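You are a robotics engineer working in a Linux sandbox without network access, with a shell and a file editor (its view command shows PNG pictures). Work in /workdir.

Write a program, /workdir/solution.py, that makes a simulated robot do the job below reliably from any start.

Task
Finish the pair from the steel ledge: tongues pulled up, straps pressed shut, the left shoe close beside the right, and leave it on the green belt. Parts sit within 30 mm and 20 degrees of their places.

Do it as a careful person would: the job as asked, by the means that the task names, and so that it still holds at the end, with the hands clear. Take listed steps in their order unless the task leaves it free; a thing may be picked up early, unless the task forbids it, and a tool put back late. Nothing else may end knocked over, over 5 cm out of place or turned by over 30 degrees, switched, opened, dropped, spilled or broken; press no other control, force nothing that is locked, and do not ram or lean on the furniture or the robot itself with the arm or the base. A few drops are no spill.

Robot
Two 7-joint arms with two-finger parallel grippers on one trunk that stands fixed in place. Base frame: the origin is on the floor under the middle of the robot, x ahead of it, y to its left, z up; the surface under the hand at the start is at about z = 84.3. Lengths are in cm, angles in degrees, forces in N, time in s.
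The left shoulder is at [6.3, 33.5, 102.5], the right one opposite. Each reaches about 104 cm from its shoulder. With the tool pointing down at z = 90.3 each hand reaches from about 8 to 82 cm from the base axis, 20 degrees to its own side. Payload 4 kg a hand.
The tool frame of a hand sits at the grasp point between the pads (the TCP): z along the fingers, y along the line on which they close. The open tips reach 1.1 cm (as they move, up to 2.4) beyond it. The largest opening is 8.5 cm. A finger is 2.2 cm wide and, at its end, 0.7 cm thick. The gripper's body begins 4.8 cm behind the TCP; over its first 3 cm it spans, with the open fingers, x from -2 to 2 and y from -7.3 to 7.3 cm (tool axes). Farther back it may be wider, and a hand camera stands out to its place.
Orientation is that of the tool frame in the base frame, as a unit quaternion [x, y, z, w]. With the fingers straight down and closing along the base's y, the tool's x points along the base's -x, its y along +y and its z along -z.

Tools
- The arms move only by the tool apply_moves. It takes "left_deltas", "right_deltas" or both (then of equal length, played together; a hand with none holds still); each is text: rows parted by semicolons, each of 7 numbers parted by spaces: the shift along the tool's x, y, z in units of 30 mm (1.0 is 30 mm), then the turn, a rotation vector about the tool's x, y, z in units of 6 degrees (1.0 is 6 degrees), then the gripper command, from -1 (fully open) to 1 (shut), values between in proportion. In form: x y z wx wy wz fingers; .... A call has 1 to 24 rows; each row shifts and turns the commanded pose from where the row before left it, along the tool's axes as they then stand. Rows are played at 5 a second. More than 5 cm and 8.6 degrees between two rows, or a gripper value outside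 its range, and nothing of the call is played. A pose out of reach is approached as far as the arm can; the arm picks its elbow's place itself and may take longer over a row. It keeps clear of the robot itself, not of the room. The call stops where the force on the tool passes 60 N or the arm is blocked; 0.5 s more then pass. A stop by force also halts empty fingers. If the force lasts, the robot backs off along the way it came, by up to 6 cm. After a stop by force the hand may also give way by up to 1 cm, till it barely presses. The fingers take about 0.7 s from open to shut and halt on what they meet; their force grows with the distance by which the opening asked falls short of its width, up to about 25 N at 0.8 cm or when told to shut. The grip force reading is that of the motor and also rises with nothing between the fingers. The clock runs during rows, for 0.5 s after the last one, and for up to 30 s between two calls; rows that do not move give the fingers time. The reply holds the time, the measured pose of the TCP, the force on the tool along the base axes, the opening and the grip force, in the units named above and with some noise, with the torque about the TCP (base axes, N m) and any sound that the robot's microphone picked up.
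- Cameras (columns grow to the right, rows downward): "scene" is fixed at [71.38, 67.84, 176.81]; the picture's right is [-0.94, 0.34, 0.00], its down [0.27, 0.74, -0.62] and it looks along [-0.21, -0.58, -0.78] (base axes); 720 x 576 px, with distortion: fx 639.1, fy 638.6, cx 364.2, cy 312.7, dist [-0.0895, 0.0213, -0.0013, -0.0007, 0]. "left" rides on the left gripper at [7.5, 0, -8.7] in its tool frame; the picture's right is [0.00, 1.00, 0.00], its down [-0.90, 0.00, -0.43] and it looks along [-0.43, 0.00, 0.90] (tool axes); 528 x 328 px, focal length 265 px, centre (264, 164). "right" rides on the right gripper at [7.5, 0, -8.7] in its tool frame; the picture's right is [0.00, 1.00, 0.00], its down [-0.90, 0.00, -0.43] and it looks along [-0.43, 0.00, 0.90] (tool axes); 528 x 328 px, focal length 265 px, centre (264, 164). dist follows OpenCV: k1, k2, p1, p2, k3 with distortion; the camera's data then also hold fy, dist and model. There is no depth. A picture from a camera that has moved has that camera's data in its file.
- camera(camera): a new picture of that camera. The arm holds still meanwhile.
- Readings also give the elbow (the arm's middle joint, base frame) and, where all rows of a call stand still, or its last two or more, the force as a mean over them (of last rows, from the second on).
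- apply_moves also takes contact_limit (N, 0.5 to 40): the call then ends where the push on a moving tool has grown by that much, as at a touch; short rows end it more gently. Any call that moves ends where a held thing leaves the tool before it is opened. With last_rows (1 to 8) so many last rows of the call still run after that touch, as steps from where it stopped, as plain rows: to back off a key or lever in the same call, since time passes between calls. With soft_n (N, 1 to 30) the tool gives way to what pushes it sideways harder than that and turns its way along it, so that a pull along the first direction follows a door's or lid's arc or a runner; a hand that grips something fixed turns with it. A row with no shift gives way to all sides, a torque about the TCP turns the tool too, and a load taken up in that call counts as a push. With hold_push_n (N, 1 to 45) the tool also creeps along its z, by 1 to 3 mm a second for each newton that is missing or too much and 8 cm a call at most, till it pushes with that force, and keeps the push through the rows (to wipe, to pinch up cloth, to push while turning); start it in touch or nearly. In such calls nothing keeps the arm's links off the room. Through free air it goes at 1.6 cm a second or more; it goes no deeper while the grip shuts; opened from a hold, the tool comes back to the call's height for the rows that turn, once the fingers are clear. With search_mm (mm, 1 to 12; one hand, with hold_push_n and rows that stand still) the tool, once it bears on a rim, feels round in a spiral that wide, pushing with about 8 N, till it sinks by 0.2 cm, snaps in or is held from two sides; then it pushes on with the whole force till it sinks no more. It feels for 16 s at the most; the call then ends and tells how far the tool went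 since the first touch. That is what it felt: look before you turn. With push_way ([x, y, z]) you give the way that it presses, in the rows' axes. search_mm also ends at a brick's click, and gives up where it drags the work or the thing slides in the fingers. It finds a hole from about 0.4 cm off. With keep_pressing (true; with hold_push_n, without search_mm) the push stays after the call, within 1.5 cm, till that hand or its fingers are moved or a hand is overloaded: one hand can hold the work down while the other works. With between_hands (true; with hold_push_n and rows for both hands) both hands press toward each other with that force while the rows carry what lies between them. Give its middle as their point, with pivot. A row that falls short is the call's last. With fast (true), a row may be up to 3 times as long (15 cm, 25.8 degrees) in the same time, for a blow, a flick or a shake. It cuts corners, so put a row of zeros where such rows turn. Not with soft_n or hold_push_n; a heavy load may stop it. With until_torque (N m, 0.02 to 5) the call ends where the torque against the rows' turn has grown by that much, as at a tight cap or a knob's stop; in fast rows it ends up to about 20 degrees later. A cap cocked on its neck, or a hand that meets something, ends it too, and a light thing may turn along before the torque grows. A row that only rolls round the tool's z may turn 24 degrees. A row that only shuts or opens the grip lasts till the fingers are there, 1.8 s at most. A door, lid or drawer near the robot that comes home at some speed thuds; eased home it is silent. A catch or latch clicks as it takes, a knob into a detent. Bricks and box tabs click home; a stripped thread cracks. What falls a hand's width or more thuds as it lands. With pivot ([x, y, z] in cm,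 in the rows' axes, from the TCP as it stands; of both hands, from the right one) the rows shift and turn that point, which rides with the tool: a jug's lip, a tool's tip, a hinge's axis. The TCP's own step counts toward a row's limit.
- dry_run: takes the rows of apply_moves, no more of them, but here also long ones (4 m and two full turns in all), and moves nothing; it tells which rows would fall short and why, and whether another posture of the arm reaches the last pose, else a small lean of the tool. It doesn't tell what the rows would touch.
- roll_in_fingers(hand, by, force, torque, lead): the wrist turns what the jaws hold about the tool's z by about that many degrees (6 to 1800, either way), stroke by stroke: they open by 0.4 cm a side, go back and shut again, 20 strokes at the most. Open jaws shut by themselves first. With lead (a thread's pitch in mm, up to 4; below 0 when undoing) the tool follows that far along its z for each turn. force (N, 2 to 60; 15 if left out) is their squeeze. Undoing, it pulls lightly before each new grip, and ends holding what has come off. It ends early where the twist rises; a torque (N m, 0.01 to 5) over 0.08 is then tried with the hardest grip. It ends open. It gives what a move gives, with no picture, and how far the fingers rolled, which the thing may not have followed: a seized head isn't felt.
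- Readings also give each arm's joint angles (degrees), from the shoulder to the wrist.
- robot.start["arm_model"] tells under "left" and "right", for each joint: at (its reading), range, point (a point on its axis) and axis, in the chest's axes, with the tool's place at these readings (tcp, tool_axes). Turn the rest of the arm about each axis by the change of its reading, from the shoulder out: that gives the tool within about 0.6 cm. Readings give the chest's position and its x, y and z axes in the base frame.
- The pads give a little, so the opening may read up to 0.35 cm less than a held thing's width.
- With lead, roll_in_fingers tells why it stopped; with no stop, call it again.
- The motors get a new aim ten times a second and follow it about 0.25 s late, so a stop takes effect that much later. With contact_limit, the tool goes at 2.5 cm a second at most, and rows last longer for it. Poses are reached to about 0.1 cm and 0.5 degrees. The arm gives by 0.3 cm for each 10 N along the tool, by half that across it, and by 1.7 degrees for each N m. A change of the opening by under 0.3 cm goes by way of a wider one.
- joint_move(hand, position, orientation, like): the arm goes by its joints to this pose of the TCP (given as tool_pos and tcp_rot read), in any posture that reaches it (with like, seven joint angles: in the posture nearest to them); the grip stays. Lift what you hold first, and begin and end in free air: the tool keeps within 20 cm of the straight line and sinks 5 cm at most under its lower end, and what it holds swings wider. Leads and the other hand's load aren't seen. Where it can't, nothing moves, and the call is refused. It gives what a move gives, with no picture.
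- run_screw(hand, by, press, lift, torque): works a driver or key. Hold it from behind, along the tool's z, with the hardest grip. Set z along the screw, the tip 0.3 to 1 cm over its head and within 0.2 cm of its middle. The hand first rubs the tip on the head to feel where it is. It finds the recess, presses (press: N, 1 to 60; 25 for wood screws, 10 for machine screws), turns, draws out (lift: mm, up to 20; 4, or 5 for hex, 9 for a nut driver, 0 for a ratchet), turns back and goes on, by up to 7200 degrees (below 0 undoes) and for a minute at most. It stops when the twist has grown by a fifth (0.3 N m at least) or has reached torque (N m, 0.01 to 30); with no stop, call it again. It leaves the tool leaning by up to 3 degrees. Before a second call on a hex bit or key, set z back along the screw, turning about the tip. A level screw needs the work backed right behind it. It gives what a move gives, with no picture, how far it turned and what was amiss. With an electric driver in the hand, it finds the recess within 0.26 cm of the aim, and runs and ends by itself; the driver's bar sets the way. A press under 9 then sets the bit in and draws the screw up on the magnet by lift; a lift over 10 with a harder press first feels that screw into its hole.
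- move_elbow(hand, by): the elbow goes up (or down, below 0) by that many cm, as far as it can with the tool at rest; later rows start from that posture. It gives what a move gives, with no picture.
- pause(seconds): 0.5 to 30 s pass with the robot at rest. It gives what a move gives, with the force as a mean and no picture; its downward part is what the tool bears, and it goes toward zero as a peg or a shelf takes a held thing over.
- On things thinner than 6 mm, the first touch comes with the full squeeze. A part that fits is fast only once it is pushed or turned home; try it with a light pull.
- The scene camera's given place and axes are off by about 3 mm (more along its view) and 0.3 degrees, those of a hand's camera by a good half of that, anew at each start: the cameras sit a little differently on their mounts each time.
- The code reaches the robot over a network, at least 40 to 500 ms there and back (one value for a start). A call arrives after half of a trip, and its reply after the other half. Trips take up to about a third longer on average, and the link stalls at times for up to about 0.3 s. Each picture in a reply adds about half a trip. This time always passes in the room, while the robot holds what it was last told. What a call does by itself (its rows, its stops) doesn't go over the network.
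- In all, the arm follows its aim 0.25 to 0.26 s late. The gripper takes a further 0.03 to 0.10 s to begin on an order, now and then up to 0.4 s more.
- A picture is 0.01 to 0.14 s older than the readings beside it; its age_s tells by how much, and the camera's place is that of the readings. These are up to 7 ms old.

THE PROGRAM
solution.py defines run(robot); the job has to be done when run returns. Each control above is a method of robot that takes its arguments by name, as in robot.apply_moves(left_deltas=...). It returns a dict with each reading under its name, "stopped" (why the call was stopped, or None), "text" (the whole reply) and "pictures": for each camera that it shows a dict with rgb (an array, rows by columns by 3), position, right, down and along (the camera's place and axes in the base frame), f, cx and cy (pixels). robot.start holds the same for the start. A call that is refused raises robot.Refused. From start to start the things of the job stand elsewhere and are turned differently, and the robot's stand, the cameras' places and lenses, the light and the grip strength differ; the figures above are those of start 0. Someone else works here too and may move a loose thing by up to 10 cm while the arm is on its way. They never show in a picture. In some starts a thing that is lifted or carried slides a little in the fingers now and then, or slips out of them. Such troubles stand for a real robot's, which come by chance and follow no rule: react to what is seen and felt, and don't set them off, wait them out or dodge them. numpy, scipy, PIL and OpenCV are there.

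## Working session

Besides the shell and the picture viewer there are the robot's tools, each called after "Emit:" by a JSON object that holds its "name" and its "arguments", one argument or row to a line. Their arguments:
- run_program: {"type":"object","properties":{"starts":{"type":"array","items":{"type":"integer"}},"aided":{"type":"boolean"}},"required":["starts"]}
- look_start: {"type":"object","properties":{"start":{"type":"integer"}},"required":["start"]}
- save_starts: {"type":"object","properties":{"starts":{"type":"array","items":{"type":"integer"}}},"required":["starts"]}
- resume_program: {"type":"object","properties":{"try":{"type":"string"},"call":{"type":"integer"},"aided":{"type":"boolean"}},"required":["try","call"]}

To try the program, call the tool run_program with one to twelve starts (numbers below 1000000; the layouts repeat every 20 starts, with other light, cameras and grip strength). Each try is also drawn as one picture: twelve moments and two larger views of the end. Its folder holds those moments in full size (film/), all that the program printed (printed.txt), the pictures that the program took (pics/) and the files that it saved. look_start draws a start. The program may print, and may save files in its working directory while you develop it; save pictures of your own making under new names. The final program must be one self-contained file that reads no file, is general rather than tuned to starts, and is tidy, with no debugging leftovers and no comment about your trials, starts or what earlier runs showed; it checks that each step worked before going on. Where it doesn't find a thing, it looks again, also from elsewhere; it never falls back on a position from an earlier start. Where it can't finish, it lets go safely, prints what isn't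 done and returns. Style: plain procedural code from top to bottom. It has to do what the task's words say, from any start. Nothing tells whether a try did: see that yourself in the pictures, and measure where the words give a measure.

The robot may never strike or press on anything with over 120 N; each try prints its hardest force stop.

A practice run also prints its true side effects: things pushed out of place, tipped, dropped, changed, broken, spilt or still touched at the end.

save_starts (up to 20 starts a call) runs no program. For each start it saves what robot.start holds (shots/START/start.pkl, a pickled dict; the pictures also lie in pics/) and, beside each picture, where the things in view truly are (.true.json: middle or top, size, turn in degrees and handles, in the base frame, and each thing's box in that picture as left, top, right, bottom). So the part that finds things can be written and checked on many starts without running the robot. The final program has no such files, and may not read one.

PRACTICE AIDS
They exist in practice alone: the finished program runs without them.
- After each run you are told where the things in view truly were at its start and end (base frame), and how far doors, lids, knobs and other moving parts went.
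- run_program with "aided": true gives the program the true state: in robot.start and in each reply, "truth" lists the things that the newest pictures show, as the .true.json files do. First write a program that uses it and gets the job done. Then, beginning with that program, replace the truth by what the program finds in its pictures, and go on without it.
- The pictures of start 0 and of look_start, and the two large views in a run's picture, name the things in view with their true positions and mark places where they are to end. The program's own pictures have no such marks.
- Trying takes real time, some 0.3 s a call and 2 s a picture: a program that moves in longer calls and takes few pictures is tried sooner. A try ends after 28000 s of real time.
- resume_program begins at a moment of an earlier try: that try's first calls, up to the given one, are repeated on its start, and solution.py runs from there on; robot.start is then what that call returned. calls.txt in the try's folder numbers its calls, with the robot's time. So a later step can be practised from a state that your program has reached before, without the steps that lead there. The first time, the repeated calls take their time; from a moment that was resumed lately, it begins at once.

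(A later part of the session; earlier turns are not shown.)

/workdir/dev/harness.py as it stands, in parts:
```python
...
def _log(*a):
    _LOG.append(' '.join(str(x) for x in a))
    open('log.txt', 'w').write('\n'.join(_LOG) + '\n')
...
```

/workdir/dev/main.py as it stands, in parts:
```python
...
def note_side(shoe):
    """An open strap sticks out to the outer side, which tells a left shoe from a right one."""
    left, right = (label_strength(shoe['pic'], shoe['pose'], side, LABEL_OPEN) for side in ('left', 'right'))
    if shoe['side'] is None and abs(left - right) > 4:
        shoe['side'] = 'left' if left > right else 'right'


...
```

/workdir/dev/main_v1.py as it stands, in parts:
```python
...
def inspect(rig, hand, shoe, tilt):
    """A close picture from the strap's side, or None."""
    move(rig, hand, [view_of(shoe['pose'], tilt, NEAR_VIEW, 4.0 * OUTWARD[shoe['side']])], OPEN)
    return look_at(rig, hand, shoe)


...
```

Emit:
{"name": "run_program", "arguments": {
  "starts": [37,41,1,61,57],
  "aided": true
}}

```text
start 37: the program ran to its end; ended at 192 s after 104 calls; force stops 0; side effects: none; picture: runs/012_start37/film.png
truly, at the start (base frame, cm): green belt top [70.0, -10.0, 84.3], turned -90.0 degrees; left shoe of junior size middle [40.7, 22.7, 89.7], turned 37.0 degrees; right shoe of junior size middle [43.6, -5.4, 89.7], turned 115.0 degrees; left shoe strap middle middle [38.5, 21.6, 93.5], turned to 28.8 degrees (shut 0.0, open 54.0); left shoe strap root middle [40.8, 23.1, 93.2], turned to 7.6 degrees (shut 0.0, open 33.0); left shoe strap middle [36.6, 19.9, 93.2], turned to 32.0 degrees (shut 0.0, open 57.0); left shoe tongue middle [42.0, 21.1, 92.2], turned to -55.0 degrees (shut 0.0, open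 -55.0); paper wad middle [39.7, 24.0, 88.5], turned 37.0 degrees; right shoe strap root middle [43.6, -5.7, 93.1], turned to 2.7 degrees (shut 0.0, open 28.0); right shoe strap middle [42.3, -1.2, 91.5], turned to 20.0 degrees (shut 0.0, open 45.0); right shoe strap middle middle [42.5, -3.3, 92.9], turned to 11.0 degrees (shut 0.0, open 36.0); right shoe tongue middle [45.5, -4.6, 92.1], turned to -55.0 degrees (shut 0.0, open -55.0); paper wad middle [42.2, -6.2, 88.5], turned 116.0 degrees; finished right shoe strap middle [64.2, 40.5, 89.9], turned to 0.1 degrees (shut 0.0, open 47.0); finished right shoe strap middle middle [65.2, 41.6, 91.8], turned to -0.0 degrees (shut 0.0, open 45.0); finished right shoe tongue middle [63.2, 44.2, 92.8], turned to -0.0 degrees (shut 0.0, open -55.0)
truly, at the end (base frame, cm): green belt top [70.0, -10.0, 84.3], turned -90.0 degrees; left shoe of junior size middle [66.4, 5.3, 89.0], turned -91.0 degrees; right shoe of junior size middle [66.1, -5.1, 89.0], turned -91.0 degrees; finished right shoe tongue middle [63.2, 44.2, 92.8], turned to -0.0 degrees (shut 0.0, open -55.0); finished right shoe strap root middle [65.7, 44.2, 92.4], turned to 0.0 degrees (shut 0.0, open 32.0); finished right shoe strap middle middle [65.2, 41.6, 91.8], turned to -0.0 degrees (shut 0.0, open 45.0); finished right shoe strap middle [64.2, 40.5, 89.9], turned to 0.1 degrees (shut 0.0, open 47.0)
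truly, parts that move: left shoe strap middle turns from 0 (shut) to 54 (open) degrees: 28.8 at the start, -4 to 28.8 on the way, -4 at the end; left shoe strap root turns from 0 (shut) to 33 (open) degrees: 7.6 at the start, -0 to 7.8 on the way, 6.3 at the end; left shoe strap turns from 0 (shut) to 57 (open) degrees: 32 at the start, -4 to 32 on the way, -3.9 at the end; left shoe tongue turns from 0 (shut) to -55 (open) degrees: -55 at the start, -55 to 5.7 on the way, 5.6 at the end; right shoe strap root turns from 0 (shut) to 28 (open) degrees: 2.7 at the start, -0 to 2.8 on the way, 0.8 at the end; right shoe strap turns from 0 (shut) to 45 (open) degrees: 20 at the start, -1.9 to 20 on the way, 2.5 at the end; right shoe strap middle turns from 0 (shut) to 36 (open) degrees: 11 at the start, -2 to 11 on the way, -2 at the end; right shoe tongue turns from 0 (shut) to -55 (open) degrees: -55 at the start, -55 to 7.6 on the way, 7.5 at the end
The pair is finished and stands on the belt.

start 41: the program ran to its end; ended at 253 s after 118 calls; force stops 0; side effects: none; picture: runs/012_start41/film.png
truly, at the start (base frame, cm): green belt top [80.0, 0.0, 84.3], turned -90.0 degrees; left shoe of junior size middle [42.0, 33.0, 89.7], turned 145.0 degrees; right shoe of junior size middle [48.4, 9.6, 89.7], turned 57.0 degrees; left shoe strap middle middle [43.7, 31.3, 93.5], turned to 28.8 degrees (shut 0.0, open 54.0); left shoe strap root middle [41.6, 33.0, 93.2], turned to 7.6 degrees (shut 0.0, open 33.0); right shoe strap root middle [48.1, 9.5, 93.1], turned to 2.7 degrees (shut 0.0, open 28.0); right shoe tongue middle [50.1, 8.5, 92.2], turned to -55.0 degrees (shut 0.0, open -55.0); left shoe strap middle [45.9, 30.0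, 93.2], turned to 32.0 degrees (shut 0.0, open 57.0); left shoe tongue middle [43.1, 34.7, 92.2], turned to -55.0 degrees (shut 0.0, open -55.0); right shoe strap middle middle [49.7, 11.7, 92.9], turned to 11.0 degrees (shut 0.0, open 36.0); paper wad middle [47.0, 10.4, 88.5], turned 58.0 degrees; right shoe strap middle [51.3, 13.0, 91.5], turned to 20.0 degrees (shut 0.0, open 45.0)
truly, at the end (base frame, cm): green belt top [80.0, 0.0, 84.3], turned -90.0 degrees; left shoe of junior size middle [71.0, 5.0, 89.0], turned -95.0 degrees; right shoe of junior size middle [70.5, -5.3, 89.0], turned -94.0 degrees
truly, parts that move: left shoe strap middle turns from 0 (shut) to 54 (open) degrees: 28.8 at the start, -1.3 to 28.8 on the way, 0.4 at the end; left shoe strap root turns from 0 (shut) to 33 (open) degrees: 7.6 at the start, 0.2 to 7.6 on the way, 0.2 at the end; right shoe strap root turns from 0 (shut) to 28 (open) degrees: 2.7 at the start, -2.1 to 3.9 on the way, -1.5 at the end; right shoe tongue turns from 0 (shut) to -55 (open) degrees: -55 at the start, -55 to 6.6 on the way, 6.6 at the end; left shoe strap turns from 0 (shut) to 57 (open) degrees: 32 at the start, -2.1 to 32 on the way, -1.6 at the end; left shoe tongue turns from 0 (shut) to -55 (open) degrees: -55 at the start, -55 to 7.6 on the way, 7.6 at the end; right shoe strap middle turns from 0 (shut) to 36 (open) degrees: 11 at the start, 0.4 to 11 on the way, 0.7 at the end; right shoe strap turns from 0 (shut) to 45 (open) degrees: 20 at the start, -2.6 to 20 on the way, 7.8 at the end
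The pair is finished and stands on the belt.

start 1: the program ran to its end; ended at 247 s after 135 calls; force stops 0; side effects: none; picture: runs/012_start1/film.png
truly, at the start (base frame, cm): green belt top [80.0, 0.0, 84.3], turned -90.0 degrees; left shoe of junior size middle [42.0, 33.0, 89.7], turned 145.0 degrees; right shoe of junior size middle [48.4, 9.6, 89.7], turned 57.0 degrees; left shoe strap middle middle [43.7, 31.3, 93.5], turned to 28.8 degrees (shut 0.0, open 54.0); left shoe strap root middle [41.6, 33.0, 93.2], turned to 7.6 degrees (shut 0.0, open 33.0); left shoe strap middle [45.9, 30.0, 93.2], turned to 32.0 degrees (shut 0.0, open 57.0); left shoe tongue middle [43.1, 34.7, 92.2], turned to -55.0 degrees (shut 0.0, open -55.0); paper wad middle [41.1, 31.7, 88.5], turned 146.0 degrees; right shoe strap root middle [48.1, 9.5, 93.1], turned to 2.7 degrees (shut 0.0, open 28.0); right shoe tongue middle [50.1, 8.5, 92.2], turned to -55.0 degrees (shut 0.0, open -55.0); right shoe strap middle middle [49.7, 11.7, 92.9], turned to 11.0 degrees (shut 0.0, open 36.0); right shoe strap middle [51.3, 13.0, 91.5], turned to 20.0 degrees (shut 0.0, open 45.0); paper wad middle [47.0, 10.4, 88.5], turned 58.0 degrees; finished right shoe tongue middle [73.2, 54.2, 92.8], turned to -0.0 degrees (shut 0.0, open -55.0); finished right shoe strap middle [74.2, 50.5, 89.9], turned to 0.1 degrees (shut 0.0, open 47.0); finished right shoe strap middle middle [75.2, 51.6, 91.8], turned to -0.0 degrees (shut 0.0, open 45.0)
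truly, at the end (base frame, cm): green belt top [80.0, 0.0, 84.3], turned -90.0 degrees; left shoe of junior size middle [72.7, 4.9, 89.0], turned -91.0 degrees; right shoe of junior size middle [72.5, -5.1, 89.0], turned -90.0 degrees
truly, parts that move: left shoe strap middle turns from 0 (shut) to 54 (open) degrees: 28.8 at the start, -0.5 to 28.8 on the way, 0.7 at the end; left shoe strap root turns from 0 (shut) to 33 (open) degrees: 7.6 at the start, 1.3 to 7.9 on the way, 1.3 at the end; left shoe strap turns from 0 (shut) to 57 (open) degrees: 32 at the start, -3.7 to 32 on the way, -3.7 at the end; left shoe tongue turns from 0 (shut) to -55 (open) degrees: -55 at the start, -55 to 12 on the way, 12 at the end; right shoe strap root turns from 0 (shut) to 28 (open) degrees: 2.7 at the start, 1.4 to 2.9 on the way, 1.7 at the end; right shoe tongue turns from 0 (shut) to -55 (open) degrees: -55 at the start, -55 to 6.5 on the way, 6.4 at the end; right shoe strap middle turns from 0 (shut) to 36 (open) degrees: 11 at the start, -2.8 to 11 on the way, -2.8 at the end; right shoe strap turns from 0 (shut) to 45 (open) degrees: 20 at the start, 0.1 to 20 on the way, 1.4 at the end
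The pair is finished and stands on the belt.

start 61: the program ran to its end; ended at 249 s after 124 calls; force stops 0; side effects: none; picture: runs/012_start61/film.png
truly, at the start (base frame, cm): green belt top [80.0, 0.0, 84.3], turned -90.0 degrees; left shoe of junior size middle [42.0, 33.0, 89.7], turned 145.0 degrees; right shoe of junior size middle [48.4, 9.6, 89.7], turned 57.0 degrees; left shoe strap middle middle [43.7, 31.3, 93.5], turned to 28.8 degrees (shut 0.0, open 54.0); left shoe strap root middle [41.6, 33.0, 93.2], turned to 7.6 degrees (shut 0.0, open 33.0); left shoe strap middle [45.9, 30.0, 93.2], turned to 32.0 degrees (shut 0.0, open 57.0); left shoe tongue middle [43.1, 34.7, 92.2], turned to -55.0 degrees (shut 0.0, open -55.0); paper wad middle [41.1, 31.7, 88.5], turned 146.0 degrees; right shoe strap middle [51.3, 13.0, 91.5], turned to 20.0 degrees (shut 0.0, open 45.0); right shoe strap middle middle [49.7, 11.7, 92.9], turned to 11.0 degrees (shut 0.0, open 36.0); right shoe strap root middle [48.1, 9.5, 93.1], turned to 2.7 degrees (shut 0.0, open 28.0); right shoe tongue middle [50.1, 8.5, 92.2], turned to -55.0 degrees (shut 0.0, open -55.0); finished right shoe tongue middle [73.2, 54.2, 92.8], turned to -0.0 degrees (shut 0.0, open -55.0); finished right shoe strap middle [74.2, 50.5, 89.9], turned to 0.1 degrees (shut 0.0, open 47.0); finished right shoe strap middle middle [75.2, 51.6, 91.8], turned to -0.0 degrees (shut 0.0, open 45.0); finished right shoe strap root middle [75.7, 54.2, 92.4], turned to 0.0 degrees (shut 0.0, open 32.0)
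truly, at the end (base frame, cm): green belt top [80.0, 0.0, 84.3], turned -90.0 degrees; left shoe of junior size middle [72.0, 5.0, 89.0], turned -90.0 degrees; right shoe of junior size middle [71.8, -5.0, 89.0], turned -90.0 degrees
truly, parts that move: left shoe strap middle turns from 0 (shut) to 54 (open) degrees: 28.8 at the start, -2 to 28.8 on the way, -1 at the end; left shoe strap root turns from 0 (shut) to 33 (open) degrees: 7.6 at the start, 1.9 to 7.6 on the way, 2.8 at the end; left shoe strap turns from 0 (shut) to 57 (open) degrees: 32 at the start, -3.5 to 32 on the way, -3.5 at the end; left shoe tongue turns from 0 (shut) to -55 (open) degrees: -55 at the start, -55 to 5.2 on the way, 5.2 at the end; right shoe strap turns from 0 (shut) to 45 (open) degrees: 20 at the start, -1.7 to 20 on the way, 3.1 at the end; right shoe strap middle turns from 0 (shut) to 36 (open) degrees: 11 at the start, -1.7 to 11 on the way, -1.7 at the end; right shoe strap root turns from 0 (shut) to 28 (open) degrees: 2.7 at the start, -0.3 to 2.9 on the way, 0.5 at the end; right shoe tongue turns from 0 (shut) to -55 (open) degrees: -55 at the start, -55 to 9.4 on the way, 9.4 at the end
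The pair is finished and stands on the belt.

start 57: the program ran to its end; ended at 268 s after 129 calls; force stops 0; side effects: none; picture: runs/012_start57/film.png
truly, at the start (base frame, cm): green belt top [70.0, -10.0, 84.3], turned -90.0 degrees; left shoe of junior size middle [40.7, 22.7, 89.7], turned 37.0 degrees; right shoe of junior size middle [43.6, -5.4, 89.7], turned 115.0 degrees; left shoe strap middle middle [38.5, 21.6, 93.5], turned to 28.8 degrees (shut 0.0, open 54.0); left shoe strap middle [36.6, 19.9, 93.2], turned to 32.0 degrees (shut 0.0, open 57.0); left shoe strap root middle [40.8, 23.1, 93.2], turned to 7.6 degrees (shut 0.0, open 33.0); left shoe tongue middle [42.0, 21.1, 92.2], turned to -55.0 degrees (shut 0.0, open -55.0); right shoe strap root middle [43.6, -5.7, 93.1], turned to 2.7 degrees (shut 0.0, open 28.0); right shoe tongue middle [45.5, -4.6, 92.1], turned to -55.0 degrees (shut 0.0, open -55.0); right shoe strap middle middle [42.5, -3.3, 92.9], turned to 11.0 degrees (shut 0.0, open 36.0); paper wad middle [39.7, 24.0, 88.5], turned 37.0 degrees; right shoe strap middle [42.3, -1.2, 91.5], turned to 20.0 degrees (shut 0.0, open 45.0); paper wad middle [42.2, -6.2, 88.5], turned 116.0 degrees; finished right shoe strap middle [64.2, 40.5, 89.9], turned to 0.1 degrees (shut 0.0, open 47.0); finished right shoe strap middle middle [65.2, 41.6, 91.8], turned to -0.0 degrees (shut 0.0, open 45.0); finished right shoe tongue middle [63.2, 44.2, 92.8], turned to -0.0 degrees (shut 0.0, open -55.0)
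truly, at the end (base frame, cm): green belt top [70.0, -10.0, 84.3], turned -90.0 degrees; left shoe of junior size middle [66.7, 5.0, 89.0], turned -92.0 degrees; right shoe of junior size middle [66.3, -5.0, 89.0], turned -92.0 degrees; finished right shoe tongue middle [63.2, 44.2, 92.8], turned to -0.0 degrees (shut 0.0, open -55.0); finished left shoe tongue middle [65.1, 55.0, 92.8], turned to -0.0 degrees (shut 0.0, open -55.0); finished right shoe strap root middle [65.7, 44.2, 92.4], turned to 0.0 degrees (shut 0.0, open 32.0); finished right shoe strap middle middle [65.2, 41.6, 91.8], turned to -0.0 degrees (shut 0.0, open 45.0); finished left shoe strap root middle [67.5, 54.6, 92.4], turned to 0.0 degrees (shut 0.0, open 32.0); finished right shoe strap middle [64.2, 40.5, 89.9], turned to 0.1 degrees (shut 0.0, open 47.0); finished left shoe strap middle middle [67.5, 57.2, 91.8], turned to -0.0 degrees (shut 0.0, open 45.0)
truly, parts that move: left shoe strap middle turns from 0 (shut) to 54 (open) degrees: 28.8 at the start, 1.1 to 28.8 on the way, 1.1 at the end; left shoe strap turns from 0 (shut) to 57 (open) degrees: 32 at the start, -2.9 to 32 on the way, -2.3 at the end; left shoe strap root turns from 0 (shut) to 33 (open) degrees: 7.6 at the start, -0.1 to 8 on the way, -0.1 at the end; left shoe tongue turns from 0 (shut) to -55 (open) degrees: -55 at the start, -55 to 12 on the way, 12 at the end; right shoe strap root turns from 0 (shut) to 28 (open) degrees: 2.7 at the start, -0.9 to 3 on the way, -0 at the end; right shoe tongue turns from 0 (shut) to -55 (open) degrees: -55 at the start, -55 to 12 on the way, 12 at the end; right shoe strap middle turns from 0 (shut) to 36 (open) degrees: 11 at the start, -1.2 to 11 on the way, -1.2 at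 the end; right shoe strap turns from 0 (shut) to 45 (open) degrees: 20 at the start, 0.1 to 20 on the way, 4.8 at the end
The pair is finished and stands on the belt.
```

```bash
cd /workdir && python3 dev/rep.py 012; cat dev/data.py | sed -n 1,80p
```

```text
===== runs/012_start1 The pair is finished and stands on the belt.
s96/94/93/83 s82 s92/89 
 pull_tongue None: {None} {left 20 1 13} {left 20 1 7} {right 25 0 20} 
 carry None: {left 10 1 16 10} s89 s90 c12 s85 {right 25 0 17} s94 s88 Lo0 Ro58 T-58 s88 T6 =>-55.0 6.5 
 pull_tongue None: {left 25 0 17} s89 s88 Lo68 Ro0 T-58 s88 T-7 {left 25 0 20} s87 s88 Lo69 Ro0 T-7 s91 T11 =>12.0 6.5 
 press_strap left: {left 20 0 18} s93 s92 s90 Ls31 Lo0 =>[1.3, 0.7, -3.7] [2.5, 10.6, 19.5] 
 press_strap right: {right 20 0 17} s93 s87 s94 Rs38 Ro0 =>[1.3, 0.7, -3.7] [1.7, -2.8, 1.4] s93/83/81/78 {right 20 0 20 10} 
 carry right: {right 20 0 20 10} s95 s88 c95 s88 s93/91/82/82 
 carry left: {left 20 0 15 10} s92 s89 c115 s88/79 
 check left: {left 25 0 18} s93/83 s88/82 T11 s94/76 Ls24 Lo0 
 check right: {left 25 0 18} s95/93 s85/85 T5 s94/82 Rs48 Ro0 cpu 13.27
===== runs/012_start37 The pair is finished and stands on the belt.
s97/97 s90 s99/92/83 
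 pull_tongue None: {left 25 0 14} s95/92 s88 Lo5 Ro56 T-58 s85 T7 =>-55.0 7.6 
 pull_tongue None: {left 25 0 20} !!13 None ['left hand out of reach, approached as far as the arm can: row 3 (row 3: joint 6 at its end (1 is at th s95/84 s85 Lo60 Ro4 T-58 s89 T5 =>5.7 7.6 
 press_strap left: {left 20 0 20} s94/81 s89 s93 Ls18 Lo3 =>[6.3, -4.0, -3.9] [2.6, 10.8, 19.7] 
 press_strap right: {left 20 0 16} s94/93/65 s92 s92/60 Rs34 Ro3 =>[6.3, -4.0, -3.9] [0.8, -2.0, 2.5] s95/94 {left 20 0 16 10} 
 carry right: {left 20 0 16 10} s95/93/66 s92 c65 s85 s93/92 
 carry left: {left 20 0 20 10} s94/62 s89 c84 s89/79 
 check left: {left 25 0 20} s97/87 s86/82 T5 s94/80 Ls14 Lo0 
 check right: {left 25 0 18} s96/94 s93/82 T7 s98/85 Rs30 Ro0 cpu 10.63
===== runs/012_start41 The pair is finished and stands on the belt.
s90/78 s73 s96/55 
 pull_tongue None: {right 20 1 7} s87 s87 Lo2 Ro63 T-58 s87 T6 =>-55.0 6.6 
 pull_tongue None: {left 25 0 17} !!14 None ['right hand out of reach, approached as far as the arm can: row 1 (row 1: joint 6 at its end (1 is at t s88 s88 Lo66 Ro5 T-58 s88 T7 =>7.6 6.6 
 press_strap left: {left 20 0 18} s92 s92 s93 Ls40 Lo4 =>[0.2, 0.4, -1.6] [2.3, 10.8, 19.7] 
 press_strap right: {left 10 1 17} s88 s78 s74 Rs2 Ro73 {left 10 1 17} s89 s76 s76 Rs55 Ro8 =>[0.2, 0.4, -1.6] [-1.5, 0.7, 7.8] s83/82 {left 10 1 17 10} 
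 carry right: {left 10 1 17 10} s90 s81 c80 !!82 None ['left hand out of reach, approached as far as the arm can: row 3 (row 3: joint 4 at its end (1 is at th s88 s80/71 
 carry left: {left 20 0 18 10} s94 s92 s88/82 
 check left: {left 25 0 18} s97/87 s89/85 T6 s95/78 Ls42 Lo0 
 check right: {left 25 0 18} s97/93 s86/79 T5 s94/88 Rs47 Ro0 cpu 11.27
===== runs/012_start57 The pair is finished and stands on the belt.
s94/94/85 s93 s97/93/74 
 pull_tongue None: {left 25 0 12} s95/88 s90 Lo0 Ro58 T-58 s90 T-8 {left 20 1 14} s95/93/68 s91 Lo0 Ro64 T-9 s92 T10 =>-55.0 12.0 
 pull_tongue None: {left 25 0 20} s97/78 s89 Lo60 Ro0 T-57 s88 T-9 {left 25 0 20} s94/78 s88 Lo58 Ro0 T-9 s88 T10 =>12.0 12.0 
 press_strap left: {left 20 0 20} s89/74 s91 s92 Ls39 Lo1 =>[-0.1, 1.2, -2.3] [2.8, 10.7, 19.6] 
 press_strap right: {left 20 0 16} s95/86/62 s91 s93/60 Rs47 Ro0 =>[-0.1, 1.2, -2.3] [-0.0, -1.2, 4.8] s91/86/85 {left 20 0 17 10} 
 carry right: {left 20 0 17 10} s94/81/68 s91 c90 s89 s87/84/76 
 carry left: {left 20 0 20 10} s89 s88 c109 s92/82 
 check left: {left 25 0 20} s93/84 s87/76 T9 s92/78 Ls41 Lo0 
 check right: {left 25 0 18} s95/92 s86/81 T10 s94/82 Rs46 Ro0 cpu 12.44
===== runs/012_start61 The pair is finished and stands on the belt.
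s96/92 s- s96 
 pull_tongue None: {None} {left 20 1 14} 
 carry None: {right 10 1 14 10} s84 s78 c12 !!15 None ['right hand out of reach, approached as far as the arm can: row 2 (row 2: joint 6 at its end (1 is at t s81 {left 20 1 11} !!17 None ['right hand out of reach, approached as far as the arm can: row 1 (row 1: joint 6 at its end (1 is at t s93 s91 Lo0 Ro51 T-58 s86 T8 =>-55.0 9.4 
 pull_tongue None: {left 25 0 20} s89 s86 Lo52 Ro0 T-58 s91 T4 =>5.2 9.4 
 press_strap left: {left 20 0 17} s93 s89 s94 Ls15 Lo0 =>[2.8, -1.0, -3.5] [2.7, 10.5, 19.5] 
 press_strap right: {left 20 0 17} s92 s91 s85 Rs32 Ro0 =>[2.8, -1.0, -3.5] [0.5, -1.7, 3.1] s96/68 {right -10 7 15 10} 
 carry right: {right -10 7 15 10} s93 s84 c84 !!87 None ['right hand out of reach, approached as far as the arm can: row 2 (row 2: joint 4 at its end (1 is at t s95 s96/66 
 carry left: {left 20 0 14 10} !!90 None ['right hand out of reach, approached as far as the arm can: row 1 (row 1: joint 4 at its end (1 is at t s95 s92 c104 s89/81 
 check left: {left 25 0 20} s96/83 s89/84 T4 s97/78 Ls17 Lo0 
 check right: {left 25 0 18} s97/91 s87/84 T8 s97/85 Rs30 Ro0 cpu 15.41
import glob,re,ast,json,os,numpy as np
def dataset(pattern='runs/0*'):
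    out=[]
    for d in sorted(glob.glob(pattern)):
        if not os.path.exists(d+'/log.txt'): continue
        L=open(d+'/log.txt').read().split('\n')
        if not any(l.startswith('      true') for l in L): continue
        pics=[f for f in sorted(glob.glob(d+'/pics/*.png')) if '/000_' not in f]
        st={}; i=0; stage=''; pend=None
        for l in L:
            if l.startswith('      true'):
                for part in l[11:].split(' | '):
                    m=re.match(r'([LR]) (\[.*?\]) (\S+) t(\S+) T(\S+) S(\[.*\])',part)
                    c=ast.literal_eval(m[2])
                    st[m[1]]={'pose':[c[0],c[1],c[2]-4.7,float(m[3])],'tilt':float(m[4]),'T':ast.literal_eval(m[5]),'S':ast.literal_eval(m[6])}
                if pend is not None: pend['truth']=dict(st)
            elif l.startswith('>>'): stage=l.split()[1]
            elif re.match(r'\d+ camera',l):
                assert pics[i].endswith(l.split()[2]+'.png'),(pics[i],l)
                pend={'file':pics[i],'cam':l.split()[2],'truth':dict(st),'stage':stage,'run':d}; out.append(pend); i+=1
            elif re.match(r'\d+ ',l): pend=None
    return out
def moves(pattern):
    for d in sorted(glob.glob(pattern)):
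        st={}; prev=''; held=False
        for l in open(d+'/log.txt').read().split('\n'):
            if l.startswith('      true'):
                for part in l[11:].split(' | '):
                    m=re.match(r'([LR]) (\[.*?\]) (\S+) t(\S+)',part); c=np.array(ast.literal_eval(m[2]))
                    if m[1] in st and np.linalg.norm(c-st[m[1]])>1.5 and not re.search(r'w[67]\.',prev): print(d,prev[:60],m[1],st[m[1]],c,m[3])
                    st[m[1]]=c
            elif re.match(r'\d+ ',l): prev=l
if __name__=='__main__':
    print(len(dataset())); moves('runs/00[89]*'); moves('runs/01*')
```

View /workdir/runs/012_start41/film.png

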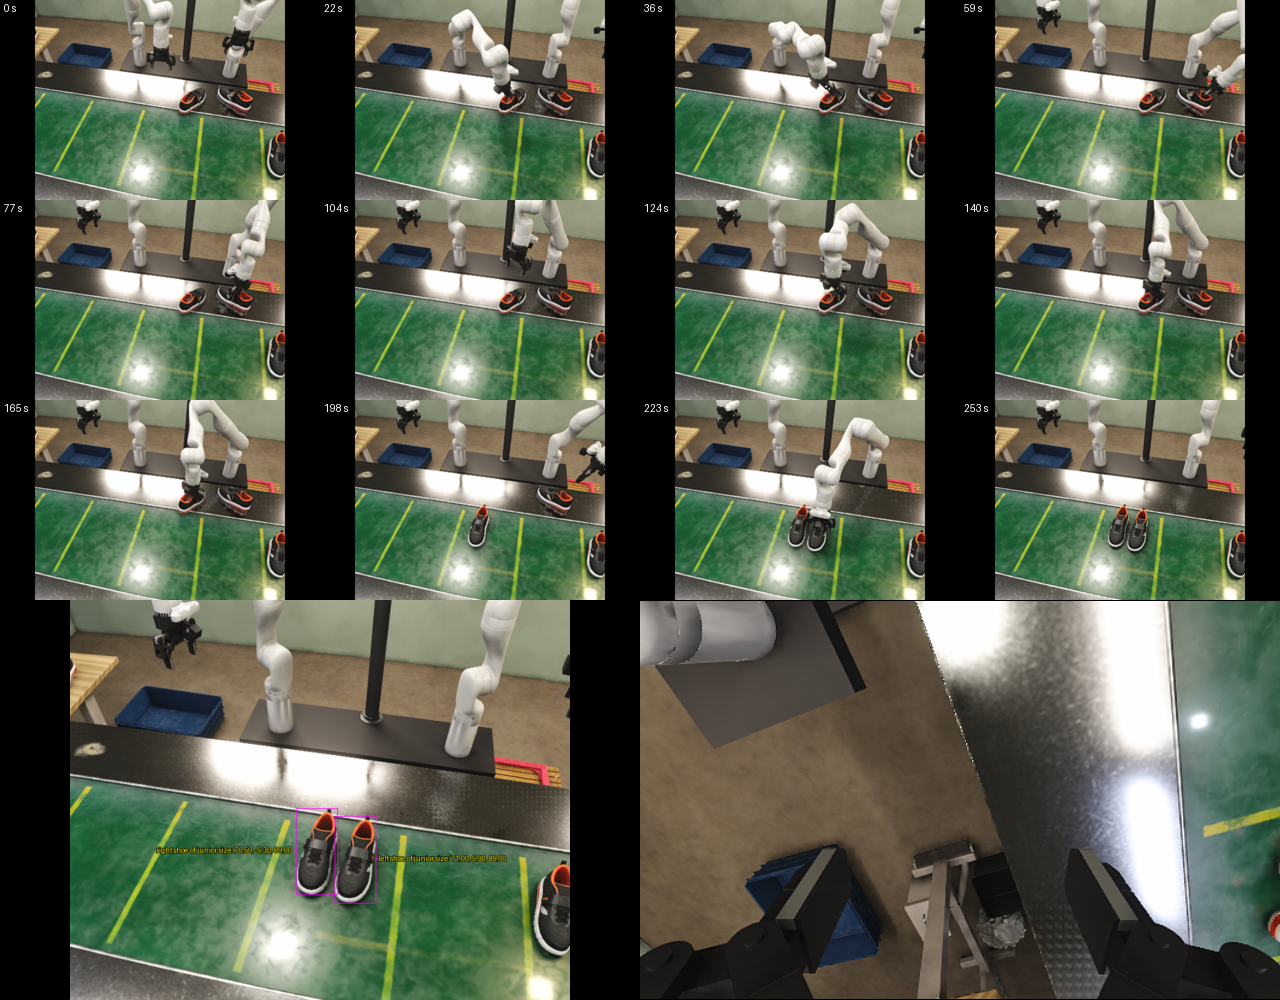

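```bash
cd /workdir && awk '/>> press_strap \[.right/,/>> carry \[.left/' runs/012_start41/log.txt | cut -c1-330 | sed 's/^      true L.*| R/      true R/'
```

```text
>> press_strap ['right']
    choose ('left', 10.0, 1, 17, None, None, [])
40 apply_moves left t88 [50.3, 38.1, 108.13] F[0.5, -0.4, 0.2] w8.47 g0  
41 joint_move left t104 [50.04, 8.35, 111.78] F[0.1, -0.9, 0.9] w8.47 g0 [61, 30, 62, 66, -29, 93, -153] 
42 camera left 
    shoes_in [(0.88, [47.98, 9.75, 85.0, 57.13])]
43 apply_moves left t106 [54.61, 5.84, 102.62] F[-0.1, 1.5, -0.4] w8.47 g0  
44 dry_run left every row is in reach
45 camera left 
    shoes_in [(0.78, [48.06, 9.74, 85.0, 56.89])]
46 apply_moves left t110 [49.21, 10.16, 96.78] F[-0.3, -0.7, 0.0] w8.47 g0  
47 apply_moves left t114 [48.88, 9.44, 90.65] F[-0.3, -0.3, 0.4] w8.47 g0  
      true R [48.3, 9.7, 89.7] 57.0 t0 T6.6 S[1.4, 0.4, 9.4]
48 apply_moves left t117 [48.97, 9.54, 90.81] F[0.4, 1.7, 4.6] w7.12 g37  
      true R [48.3, 9.6, 89.7] 57.0 t0 T6.6 S[-1.9, 2.8, -2.6]
49 apply_moves left t119 [49.02, 9.49, 90.79] F[-0.6, 0.2, 0.2] w8.46 g0  
      true R [48.2, 9.6, 89.7] 57.0 t0 T6.6 S[-0.6, 4.9, 13.5]
50 apply_moves left t121 [48.92, 9.48, 99.62] F[0.3, 0.2, -0.1] w8.46 g0  
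      true R [48.2, 9.6, 89.7] 57.0 t0 T6.6 S[3.9, 8.8, 17.2]
51 apply_moves left t123 [56.63, 9.04, 102.55] F[-0.2, 0.4, -0.7] w8.46 g0  
52 camera left 
    shoes_in [(0.74, [48.04, 9.61, 85.0, 56.74])]
    label_strength right shut 1.9
    label_strength right open 72.9
    choose ('left', 10.0, 1, 17, None, None, [])
53 dry_run left every row is in reach
54 apply_moves left t127 [49.85, 8.31, 111.71] F[-1.0, -0.6, 0.1] w8.46 g0  
55 camera left 
    shoes_in [(0.89, [47.95, 9.63, 85.0, 56.85])]
56 apply_moves left t130 [54.49, 5.46, 102.82] F[-0.2, -0.3, -0.2] w8.46 g0  
57 dry_run left every row is in reach
58 camera left 
    shoes_in [(0.76, [48.02, 9.62, 85.0, 56.68])]
59 apply_moves left t133 [49.19, 10.31, 96.72] F[0.5, 0.0, -0.1] w8.46 g0  
60 apply_moves left t137 [48.79, 9.18, 90.6] F[-0.3, -0.1, -0.8] w8.46 g0  
      true R [48.2, 9.6, 89.7] 57.0 t0 T6.6 S[-1.5, 0.7, 7.8]
61 apply_moves left t140 [48.88, 9.29, 90.82] F[0.7, 2.1, 4.4] w7.33 g40  
      true R [48.1, 9.3, 89.7] 57.0 t0 T6.6 S[-2.0, 2.8, 3.5]
62 apply_moves left t142 [48.86, 9.28, 90.82] F[0.7, -0.5, 0.0] w8.51 g0  
      true R [48.1, 9.3, 89.7] 57.0 t0 T6.6 S[-1.5, 0.7, 7.8]
63 apply_moves left t144 [48.84, 9.14, 99.87] F[-0.1, -0.1, 1.1] w8.51 g0  
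64 apply_moves left t146 [56.54, 8.72, 102.32] F[-0.5, 0.8, -0.8] w8.51 g0  
65 camera left 
    shoes_in [(0.76, [47.85, 9.32, 85.0, 56.71])]
    label_strength right shut 54.8
    label_strength right open 8.2
<< press_strap L [41.8, 32.9, 89.7] 146.0 t0 T7.6 S[0.2, 0.4, -1.6] | R [48.1, 9.3, 89.7] 57.0 t0 T6.6 S[-1.5, 0.7, 7.8]
66 camera scene 
    shoes_in [(0.83, [47.53, 9.33, 85.0, 57.19]), (0.82, [41.29, 32.98, 85.0, 143.91])]
    choose ('left', 10.0, 1, 17, 10.0, None, [[47.9, 9.3, 85.0, 56.7], [59.2, 2.2, 84.3, -16.6], [70.5, -5.0, 84.3, -90.0]])
>> carry ['right']
    choose ('left', 10.0, 1, 17, 10.0, None, [[47.9, 9.3, 85.0, 56.7], [59.2, 2.2, 84.3, -16.6], [70.5, -5.0, 84.3, -90.0]])
67 dry_run left every row is in reach
68 apply_moves left t152 [49.67, 8.1, 112.05] F[-0.4, -0.3, 0.3] w8.51 g0  
69 camera left 
    shoes_in [(0.9, [47.76, 9.35, 85.0, 56.92])]
70 apply_moves left t155 [54.35, 5.26, 102.52] F[-0.5, -1.2, 0.5] w8.51 g0  
71 dry_run left every row is in reach
72 camera left 
    shoes_in [(0.81, [47.82, 9.34, 85.0, 56.75])]
73 apply_moves left t158 [48.56, 9.11, 96.85] F[-0.8, 0.1, -0.5] w8.51 g0  
74 apply_moves left t162 [48.5, 9.42, 90.51] F[0.5, 0.9, -0.4] w8.51 g0  
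75 apply_moves left t165 [48.5, 9.44, 90.59] F[0.8, 0.1, 2.8] w7.37 g39  
      true R [48.0, 9.2, 89.7] 57.0 t0 T6.6 S[-2.1, 3.1, 3.1]
76 apply_moves left t168 [53.41, 5.69, 92.62] F[0.1, 0.5, -2.3] w7.13 g42  
      true R [52.8, 5.9, 91.4] 23.0 t3 T6.6 S[-2.0, 3.0, 3.2]
77 apply_moves left t170 [59.45, 1.35, 92.71] F[0.1, 0.1, -1.6] w7.13 g42  
      true R [59.2, 1.9, 91.5] -19.0 t3 T6.6 S[-2.0, 3.0, 3.2]
78 apply_moves left t173 [65.2, -2.74, 92.55] F[-0.1, -1.3, -1.4] w7.13 g42  
      true R [65.4, -2.1, 91.4] -62.0 t3 T6.6 S[-2.0, 3.0, 3.2]
79 apply_moves left t175 [69.82, -5.38, 92.58] F[0.3, 0.0, -1.4] w7.10 g40  
      true R [70.4, -4.9, 91.3] -94.0 t4 T6.6 S[-1.9, 2.6, 3.7]
80 apply_moves left t178 [69.79, -5.42, 90.52] F[0.8, -0.3, -0.4] w7.10 g39  !! stopped in row 10 (left hand): the force on the tool changed by as much as was asked; the commanded pose now lies on the row's line, as far along as the tool got ["stopped in row 10 (left hand): the force on the tool changed by as much as was asked; 
      true R [70.4, -5.0, 89.2] -95.0 t4 T6.6 S[-1.9, 2.7, 3.7]
81 apply_moves left t180 [69.9, -5.39, 90.49] F[1.2, -1.1, -0.2] w8.46 g0  
      true R [70.5, -5.3, 89.0] -94.0 t0 T6.6 S[-1.5, 0.7, 7.8]
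82 apply_moves left t182 [69.74, -5.42, 95.32] F[-0.9, 0.2, 0.0] w8.46 g0  !! None ['left hand out of reach, approached as far as the arm can: row 3 (row 3: joint 4 at its end (1 is at the shoulder); short by 2.4 cm and 0.0 degrees)']
83 apply_moves left t184 [62.47, -4.99, 101.71] F[-0.6, 0.3, 0.2] w8.46 g0  
84 camera left 
    shoes_in [(0.88, [70.57, -5.15, 84.3, -94.45])]
<< carry L [41.8, 32.9, 89.7] 146.0 t0 T7.6 S[0.2, 0.4, -1.6] | R [70.5, -5.3, 89.0] -94.0 t0 T6.6 S[-1.5, 0.7, 7.8]
85 camera scene 
    shoes_in [(0.8, [41.25, 33.03, 85.0, 143.42]), (0.71, [70.14, -5.18, 84.3, -94.46])]
>> carry ['left']
```

```bash
cd /workdir && cat > dev/harness_move.py <<'EOF'

# ======== development: a wrong belief stands in for a shoe that was moved
_rng = None
def _shift(shoe, lo, hi, what):
    a, d = _rng.uniform(0, 2 * np.pi), _rng.uniform(lo, hi)
    change = np.array([d * np.cos(a), d * np.sin(a), 0, _rng.uniform(-25, 25)])
    shoe['pose'] = shoe['pose'] + change
    _log('!!SHIFT 0 !!', what, change.round(1).tolist())
_survey, _approach, _seen = survey, approach, {}
def survey(rig):
    global _rng
    _rng = np.random.default_rng(int(abs(np.sum(rig['robot'].start['pictures']['scene']['position'])) * 1000))
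    _survey(rig)
    for shoe in rig['pair']: _shift(shoe, 8, 10, 'survey')
def approach(rig, shoe, plans_for):
    plan = _approach(rig, shoe, plans_for)
    import inspect
    who = inspect.stack()[1].function
    if plan is not None and who in ('pull_tongue', 'press_strap', 'carry') and (who, id(shoe)) not in _seen:
        _seen[who, id(shoe)] = 1
        if _rng.uniform() < 0.6:
            if who == 'pull_tongue': note_side(shoe)
            _shift(shoe, 1.5, 8, who)
    return plan
EOF
cat dev/main.py dev/harness.py dev/harness_move.py > solution.py; python3 -c "import ast;ast.parse(open('solution.py').read())"
```

```text
(no output)
```

Emit:
{"name": "run_program", "arguments": {
  "starts": [2,3,5,28],
  "aided": true
}}

```text
start 2: the program ran to its end; ended at 439 s after 256 calls; force stops 0; side effects: none; picture: runs/013_start2/film.png
truly, at the start (base frame, cm): green belt top [75.0, -10.0, 84.3], turned -90.0 degrees; left shoe of junior size middle [44.6, 24.6, 89.7], turned -108.0 degrees; right shoe of junior size middle [41.0, -10.8, 89.7], turned 49.0 degrees; left shoe strap root middle [44.7, 24.2, 93.2], turned to 7.6 degrees (shut 0.0, open 33.0); left shoe strap middle middle [45.8, 26.7, 93.5], turned to 28.8 degrees (shut 0.0, open 54.0); left shoe tongue middle [42.7, 25.1, 92.2], turned to -55.0 degrees (shut 0.0, open -55.0); right shoe strap root middle [40.7, -10.9, 93.1], turned to 2.7 degrees (shut 0.0, open 28.0); right shoe tongue middle [42.5, -12.2, 92.2], turned to -55.0 degrees (shut 0.0, open -55.0); left shoe strap middle [46.4, 29.2, 93.2], turned to 32.0 degrees (shut 0.0, open 57.0); right shoe strap middle middle [42.5, -8.9, 92.9], turned to 11.0 degrees (shut 0.0, open 36.0); paper wad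 middle [46.1, 24.1, 88.5], turned -108.0 degrees; right shoe strap middle [44.3, -7.8, 91.5], turned to 20.0 degrees (shut 0.0, open 45.0); paper wad middle [39.7, -9.9, 88.5], turned 50.0 degrees; finished right shoe strap middle [69.2, 40.5, 89.9], turned to 0.1 degrees (shut 0.0, open 47.0); finished right shoe strap middle middle [70.2, 41.6, 91.8], turned to -0.0 degrees (shut 0.0, open 45.0); finished right shoe tongue middle [68.2, 44.2, 92.8], turned to -0.0 degrees (shut 0.0, open -55.0)
truly, at the end (base frame, cm): green belt top [75.0, -10.0, 84.3], turned -90.0 degrees; left shoe of junior size middle [66.6, 5.2, 89.0], turned -90.0 degrees; right shoe of junior size middle [66.9, -5.0, 89.0], turned -90.0 degrees; finished right shoe tongue middle [68.2, 44.2, 92.8], turned to -0.0 degrees (shut 0.0, open -55.0)
truly, parts that move: left shoe strap root turns from 0 (shut) to 33 (open) degrees: 7.6 at the start, -2.9 to 7.6 on the way, 1.4 at the end; left shoe strap middle turns from 0 (shut) to 54 (open) degrees: 28.8 at the start, -0.6 to 28.8 on the way, 0.3 at the end; left shoe tongue turns from 0 (shut) to -55 (open) degrees: -55 at the start, -55 to 12 on the way, -21.8 at the end; right shoe strap root turns from 0 (shut) to 28 (open) degrees: 2.7 at the start, 2.6 to 5.5 on the way, 5.4 at the end; right shoe tongue turns from 0 (shut) to -55 (open) degrees: -55 at the start, -55 to 0.5 on the way, 0.5 at the end; left shoe strap turns from 0 (shut) to 57 (open) degrees: 32 at the start, -3.9 to 32 on the way, -3.3 at the end; right shoe strap middle turns from 0 (shut) to 36 (open) degrees: 11 at the start, -4 to 11 on the way, -4 at the end; right shoe strap turns from 0 (shut) to 45 (open) degrees: 20 at the start, -3.1 to 20 on the way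, -2.6 at the end
Not done: tongues up (a tongue would not come up).

start 3: the program ran to its end; ended at 271 s after 153 calls; force stops 0; side effects: none; picture: runs/013_start3/film.png
truly, at the start (base frame, cm): green belt top [80.0, -10.0, 84.3], turned -90.0 degrees; left shoe of junior size middle [48.7, 21.0, 89.7], turned -97.0 degrees; right shoe of junior size middle [53.7, -2.5, 89.7], turned -71.0 degrees; left shoe strap root middle [48.9, 20.7, 93.2], turned to 7.6 degrees (shut 0.0, open 33.0); left shoe tongue middle [46.7, 21.2, 92.2], turned to -55.0 degrees (shut 0.0, open -55.0); left shoe strap middle middle [49.4, 23.4, 93.5], turned to 28.8 degrees (shut 0.0, open 54.0); left shoe strap middle [49.5, 25.9, 93.2], turned to 32.0 degrees (shut 0.0, open 57.0); paper wad middle [50.3, 20.9, 88.5], turned -97.0 degrees; right shoe strap root middle [53.8, -2.2, 93.1], turned to 2.7 degrees (shut 0.0, open 28.0); right shoe strap middle middle [54.6, -4.7, 92.9], turned to 11.0 degrees (shut 0.0, open 36.0); right shoe strap middle [54.6, -6.8, 91.5], turned to 20.0 degrees (shut 0.0, open 45.0); right shoe tongue middle [51.8, -3.1, 92.1], turned to -55.0 degrees (shut 0.0, open -55.0); paper wad middle [55.1, -1.8, 88.4], turned -70.0 degrees; finished right shoe strap middle [74.2, 40.5, 89.9], turned to 0.1 degrees (shut 0.0, open 47.0); finished right shoe tongue middle [73.2, 44.2, 92.8], turned to -0.0 degrees (shut 0.0, open -55.0); finished right shoe strap middle middle [75.2, 41.6, 91.8], turned to -0.0 degrees (shut 0.0, open 45.0)
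truly, at the end (base frame, cm): green belt top [80.0, -10.0, 84.3], turned -90.0 degrees; left shoe of junior size middle [71.3, 4.9, 89.0], turned -90.0 degrees; right shoe of junior size middle [71.6, -5.2, 89.0], turned -89.0 degrees
truly, parts that move: left shoe strap root turns from 0 (shut) to 33 (open) degrees: 7.6 at the start, 0.1 to 7.6 on the way, 0.2 at the end; left shoe tongue turns from 0 (shut) to -55 (open) degrees: -55 at the start, -55 to 9.4 on the way, 9.4 at the end; left shoe strap middle turns from 0 (shut) to 54 (open) degrees: 28.8 at the start, -0.4 to 28.8 on the way, 0.7 at the end; left shoe strap turns from 0 (shut) to 57 (open) degrees: 32 at the start, -2.7 to 32 on the way, -2 at the end; right shoe strap root turns from 0 (shut) to 28 (open) degrees: 2.7 at the start, 0.6 to 3.1 on the way, 2.8 at the end; right shoe strap middle turns from 0 (shut) to 36 (open) degrees: 11 at the start, -4 to 11 on the way, -4 at the end; right shoe strap turns from 0 (shut) to 45 (open) degrees: 20 at the start, 0.5 to 20 on the way, 1.2 at the end; right shoe tongue turns from 0 (shut) to -55 (open) degrees: -55 at the start, -55 to 12 on the way, 12 at the end
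The pair is finished and stands on the belt.

start 5: the program ran to its end; ended at 263 s after 161 calls; force stops 0; side effects: none; picture: runs/013_start5/film.png
truly, at the start (base frame, cm): green belt top [65.0, -10.0, 84.3], turned -90.0 degrees; left shoe of junior size middle [37.4, 20.9, 89.7], turned -117.0 degrees; right shoe of junior size middle [29.6, 2.5, 89.7], turned -78.0 degrees; left shoe strap root middle [37.5, 20.6, 93.2], turned to 7.6 degrees (shut 0.0, open 33.0); right shoe strap root middle [29.7, 2.8, 93.1], turned to 2.8 degrees (shut 0.0, open 28.0); left shoe strap middle middle [38.9, 22.9, 93.5], turned to 28.8 degrees (shut 0.0, open 54.0); left shoe tongue middle [35.6, 21.8, 92.2], turned to -55.0 degrees (shut 0.0, open -55.0); right shoe strap middle middle [30.2, 0.1, 92.9], turned to 11.0 degrees (shut 0.0, open 36.0); left shoe strap middle [39.8, 25.2, 93.2], turned to 32.0 degrees (shut 0.0, open 57.0); right shoe tongue middle [27.6, 2.1, 92.2], turned to -55.0 degrees (shut 0.0, open -55.0); right shoe strap middle [30.0, -2.0, 91.5], turned to 20.0 degrees (shut 0.0, open 45.0); paper wad middle [38.8, 20.2, 88.5], turned -117.0 degrees; paper wad middle [31.1, 3.0, 88.5], turned -77.0 degrees
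truly, at the end (base frame, cm): green belt top [65.0, -10.0, 84.3], turned -90.0 degrees; left shoe of junior size middle [60.9, 5.1, 89.0], turned -88.0 degrees; right shoe of junior size middle [61.0, -5.0, 89.0], turned -89.0 degrees; finished right shoe tongue middle [58.2, 44.2, 92.8], turned to -0.0 degrees (shut 0.0, open -55.0); finished left shoe tongue middle [60.1, 55.0, 92.8], turned to -0.0 degrees (shut 0.0, open -55.0); finished right shoe strap root middle [60.7, 44.2, 92.4], turned to 0.0 degrees (shut 0.0, open 32.0); finished right shoe strap middle middle [60.2, 41.6, 91.8], turned to -0.0 degrees (shut 0.0, open 45.0); finished right shoe strap middle [59.2, 40.5, 89.9], turned to 0.1 degrees (shut 0.0, open 47.0); finished right shoe of junior size middle [60.5, 44.0, 89.0], turned -95.0 degrees; finished left shoe of junior size middle [62.4, 54.9, 89.0], turned -94.0 degrees
truly, parts that move: left shoe strap root turns from 0 (shut) to 33 (open) degrees: 7.6 at the start, 1.1 to 8 on the way, 1.2 at the end; right shoe strap root turns from 0 (shut) to 28 (open) degrees: 2.8 at the start, 0.3 to 2.8 on the way, 1 at the end; left shoe strap middle turns from 0 (shut) to 54 (open) degrees: 28.8 at the start, -0.9 to 28.8 on the way, 0.7 at the end; left shoe tongue turns from 0 (shut) to -55 (open) degrees: -55 at the start, -55 to -3.4 on the way, -3.4 at the end; right shoe strap middle turns from 0 (shut) to 36 (open) degrees: 11 at the start, -2 to 11 on the way, -2 at the end; left shoe strap turns from 0 (shut) to 57 (open) degrees: 32 at the start, -3.6 to 32 on the way, -3.6 at the end; right shoe tongue turns from 0 (shut) to -55 (open) degrees: -55 at the start, -55 to 12 on the way, 11.9 at the end; right shoe strap turns from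 0 (shut) to 45 (open) degrees: 20 at the start, -2 to 20 on the way, 1.9 at the end
The pair is finished and stands on the belt.

start 28: the program ran to its end; ended at 241 s after 153 calls; force stops 0; side effects: none; picture: runs/013_start28/film.png
truly, at the start (base frame, cm): green belt top [65.0, -5.0, 84.3], turned -90.0 degrees; left shoe of junior size middle [27.1, 19.9, 89.7], turned 165.0 degrees; right shoe of junior size middle [32.7, -1.1, 89.7], turned -101.0 degrees; left shoe strap middle [31.8, 18.5, 93.2], turned to 32.0 degrees (shut 0.0, open 57.0); left shoe strap middle middle [29.3, 18.9, 93.5], turned to 28.8 degrees (shut 0.0, open 54.0); left shoe strap root middle [26.8, 19.8, 93.2], turned to 7.6 degrees (shut 0.0, open 33.0); left shoe tongue middle [27.6, 21.9, 92.2], turned to -55.0 degrees (shut 0.0, open -55.0); right shoe strap middle middle [32.4, -3.5, 92.9], turned to 11.0 degrees (shut 0.0, open 36.0); right shoe strap middle [31.3, -5.4, 91.5], turned to 20.0 degrees (shut 0.0, open 45.0); right shoe strap root middle [33.0, -0.9, 93.1], turned to 2.7 degrees (shut 0.0, open 28.0); finished right shoe strap middle [59.2, 45.5, 89.9], turned to 0.1 degrees (shut 0.0, open 47.0); finished right shoe strap middle middle [60.2, 46.6, 91.8], turned to -0.0 degrees (shut 0.0, open 45.0); finished right shoe tongue middle [58.2, 49.2, 92.8], turned to -0.0 degrees (shut 0.0, open -55.0); finished right shoe strap root middle [60.7, 49.2, 92.4], turned to 0.0 degrees (shut 0.0, open 32.0); finished right shoe of junior size middle [60.5, 48.9, 89.0], turned -95.0 degrees
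truly, at the end (base frame, cm): left shoe of junior size middle [60.9, 5.0, 89.0], turned -90.0 degrees; right shoe of junior size middle [61.0, -4.9, 89.0], turned -90.0 degrees; finished right shoe tongue middle [58.2, 49.2, 92.8], turned to -0.0 degrees (shut 0.0, open -55.0); finished right shoe strap root middle [60.7, 49.2, 92.4], turned to 0.0 degrees (shut 0.0, open 32.0); finished right shoe strap middle middle [60.2, 46.6, 91.8], turned to -0.0 degrees (shut 0.0, open 45.0); finished right shoe strap middle [59.2, 45.5, 89.9], turned to 0.1 degrees (shut 0.0, open 47.0); finished right shoe of junior size middle [60.5, 48.9, 89.0], turned -95.0 degrees
truly, parts that move: left shoe strap turns from 0 (shut) to 57 (open) degrees: 32 at the start, 6.8 to 32 on the way, 11.2 at the end; left shoe strap middle turns from 0 (shut) to 54 (open) degrees: 28.8 at the start, 0.3 to 28.8 on the way, 0.5 at the end; left shoe strap root turns from 0 (shut) to 33 (open) degrees: 7.6 at the start, -1.9 to 7.7 on the way, -1.5 at the end; left shoe tongue turns from 0 (shut) to -55 (open) degrees: -55 at the start, -55 to 12 on the way, 12 at the end; right shoe strap middle turns from 0 (shut) to 36 (open) degrees: 11 at the start, -1.7 to 11 on the way, -1.7 at the end; right shoe strap turns from 0 (shut) to 45 (open) degrees: 20 at the start, -2 to 20 on the way, 3.3 at the end; right shoe strap root turns from 0 (shut) to 28 (open) degrees: 2.7 at the start, -0.4 to 3.1 on the way, 0.6 at the end; finished right shoe strap turns from 0 (shut) to 47 (open) degrees: 0.1 at the start, 0.1 to 0.1 on the way, 0.1 at the end
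The pair is finished and stands on the belt.
```

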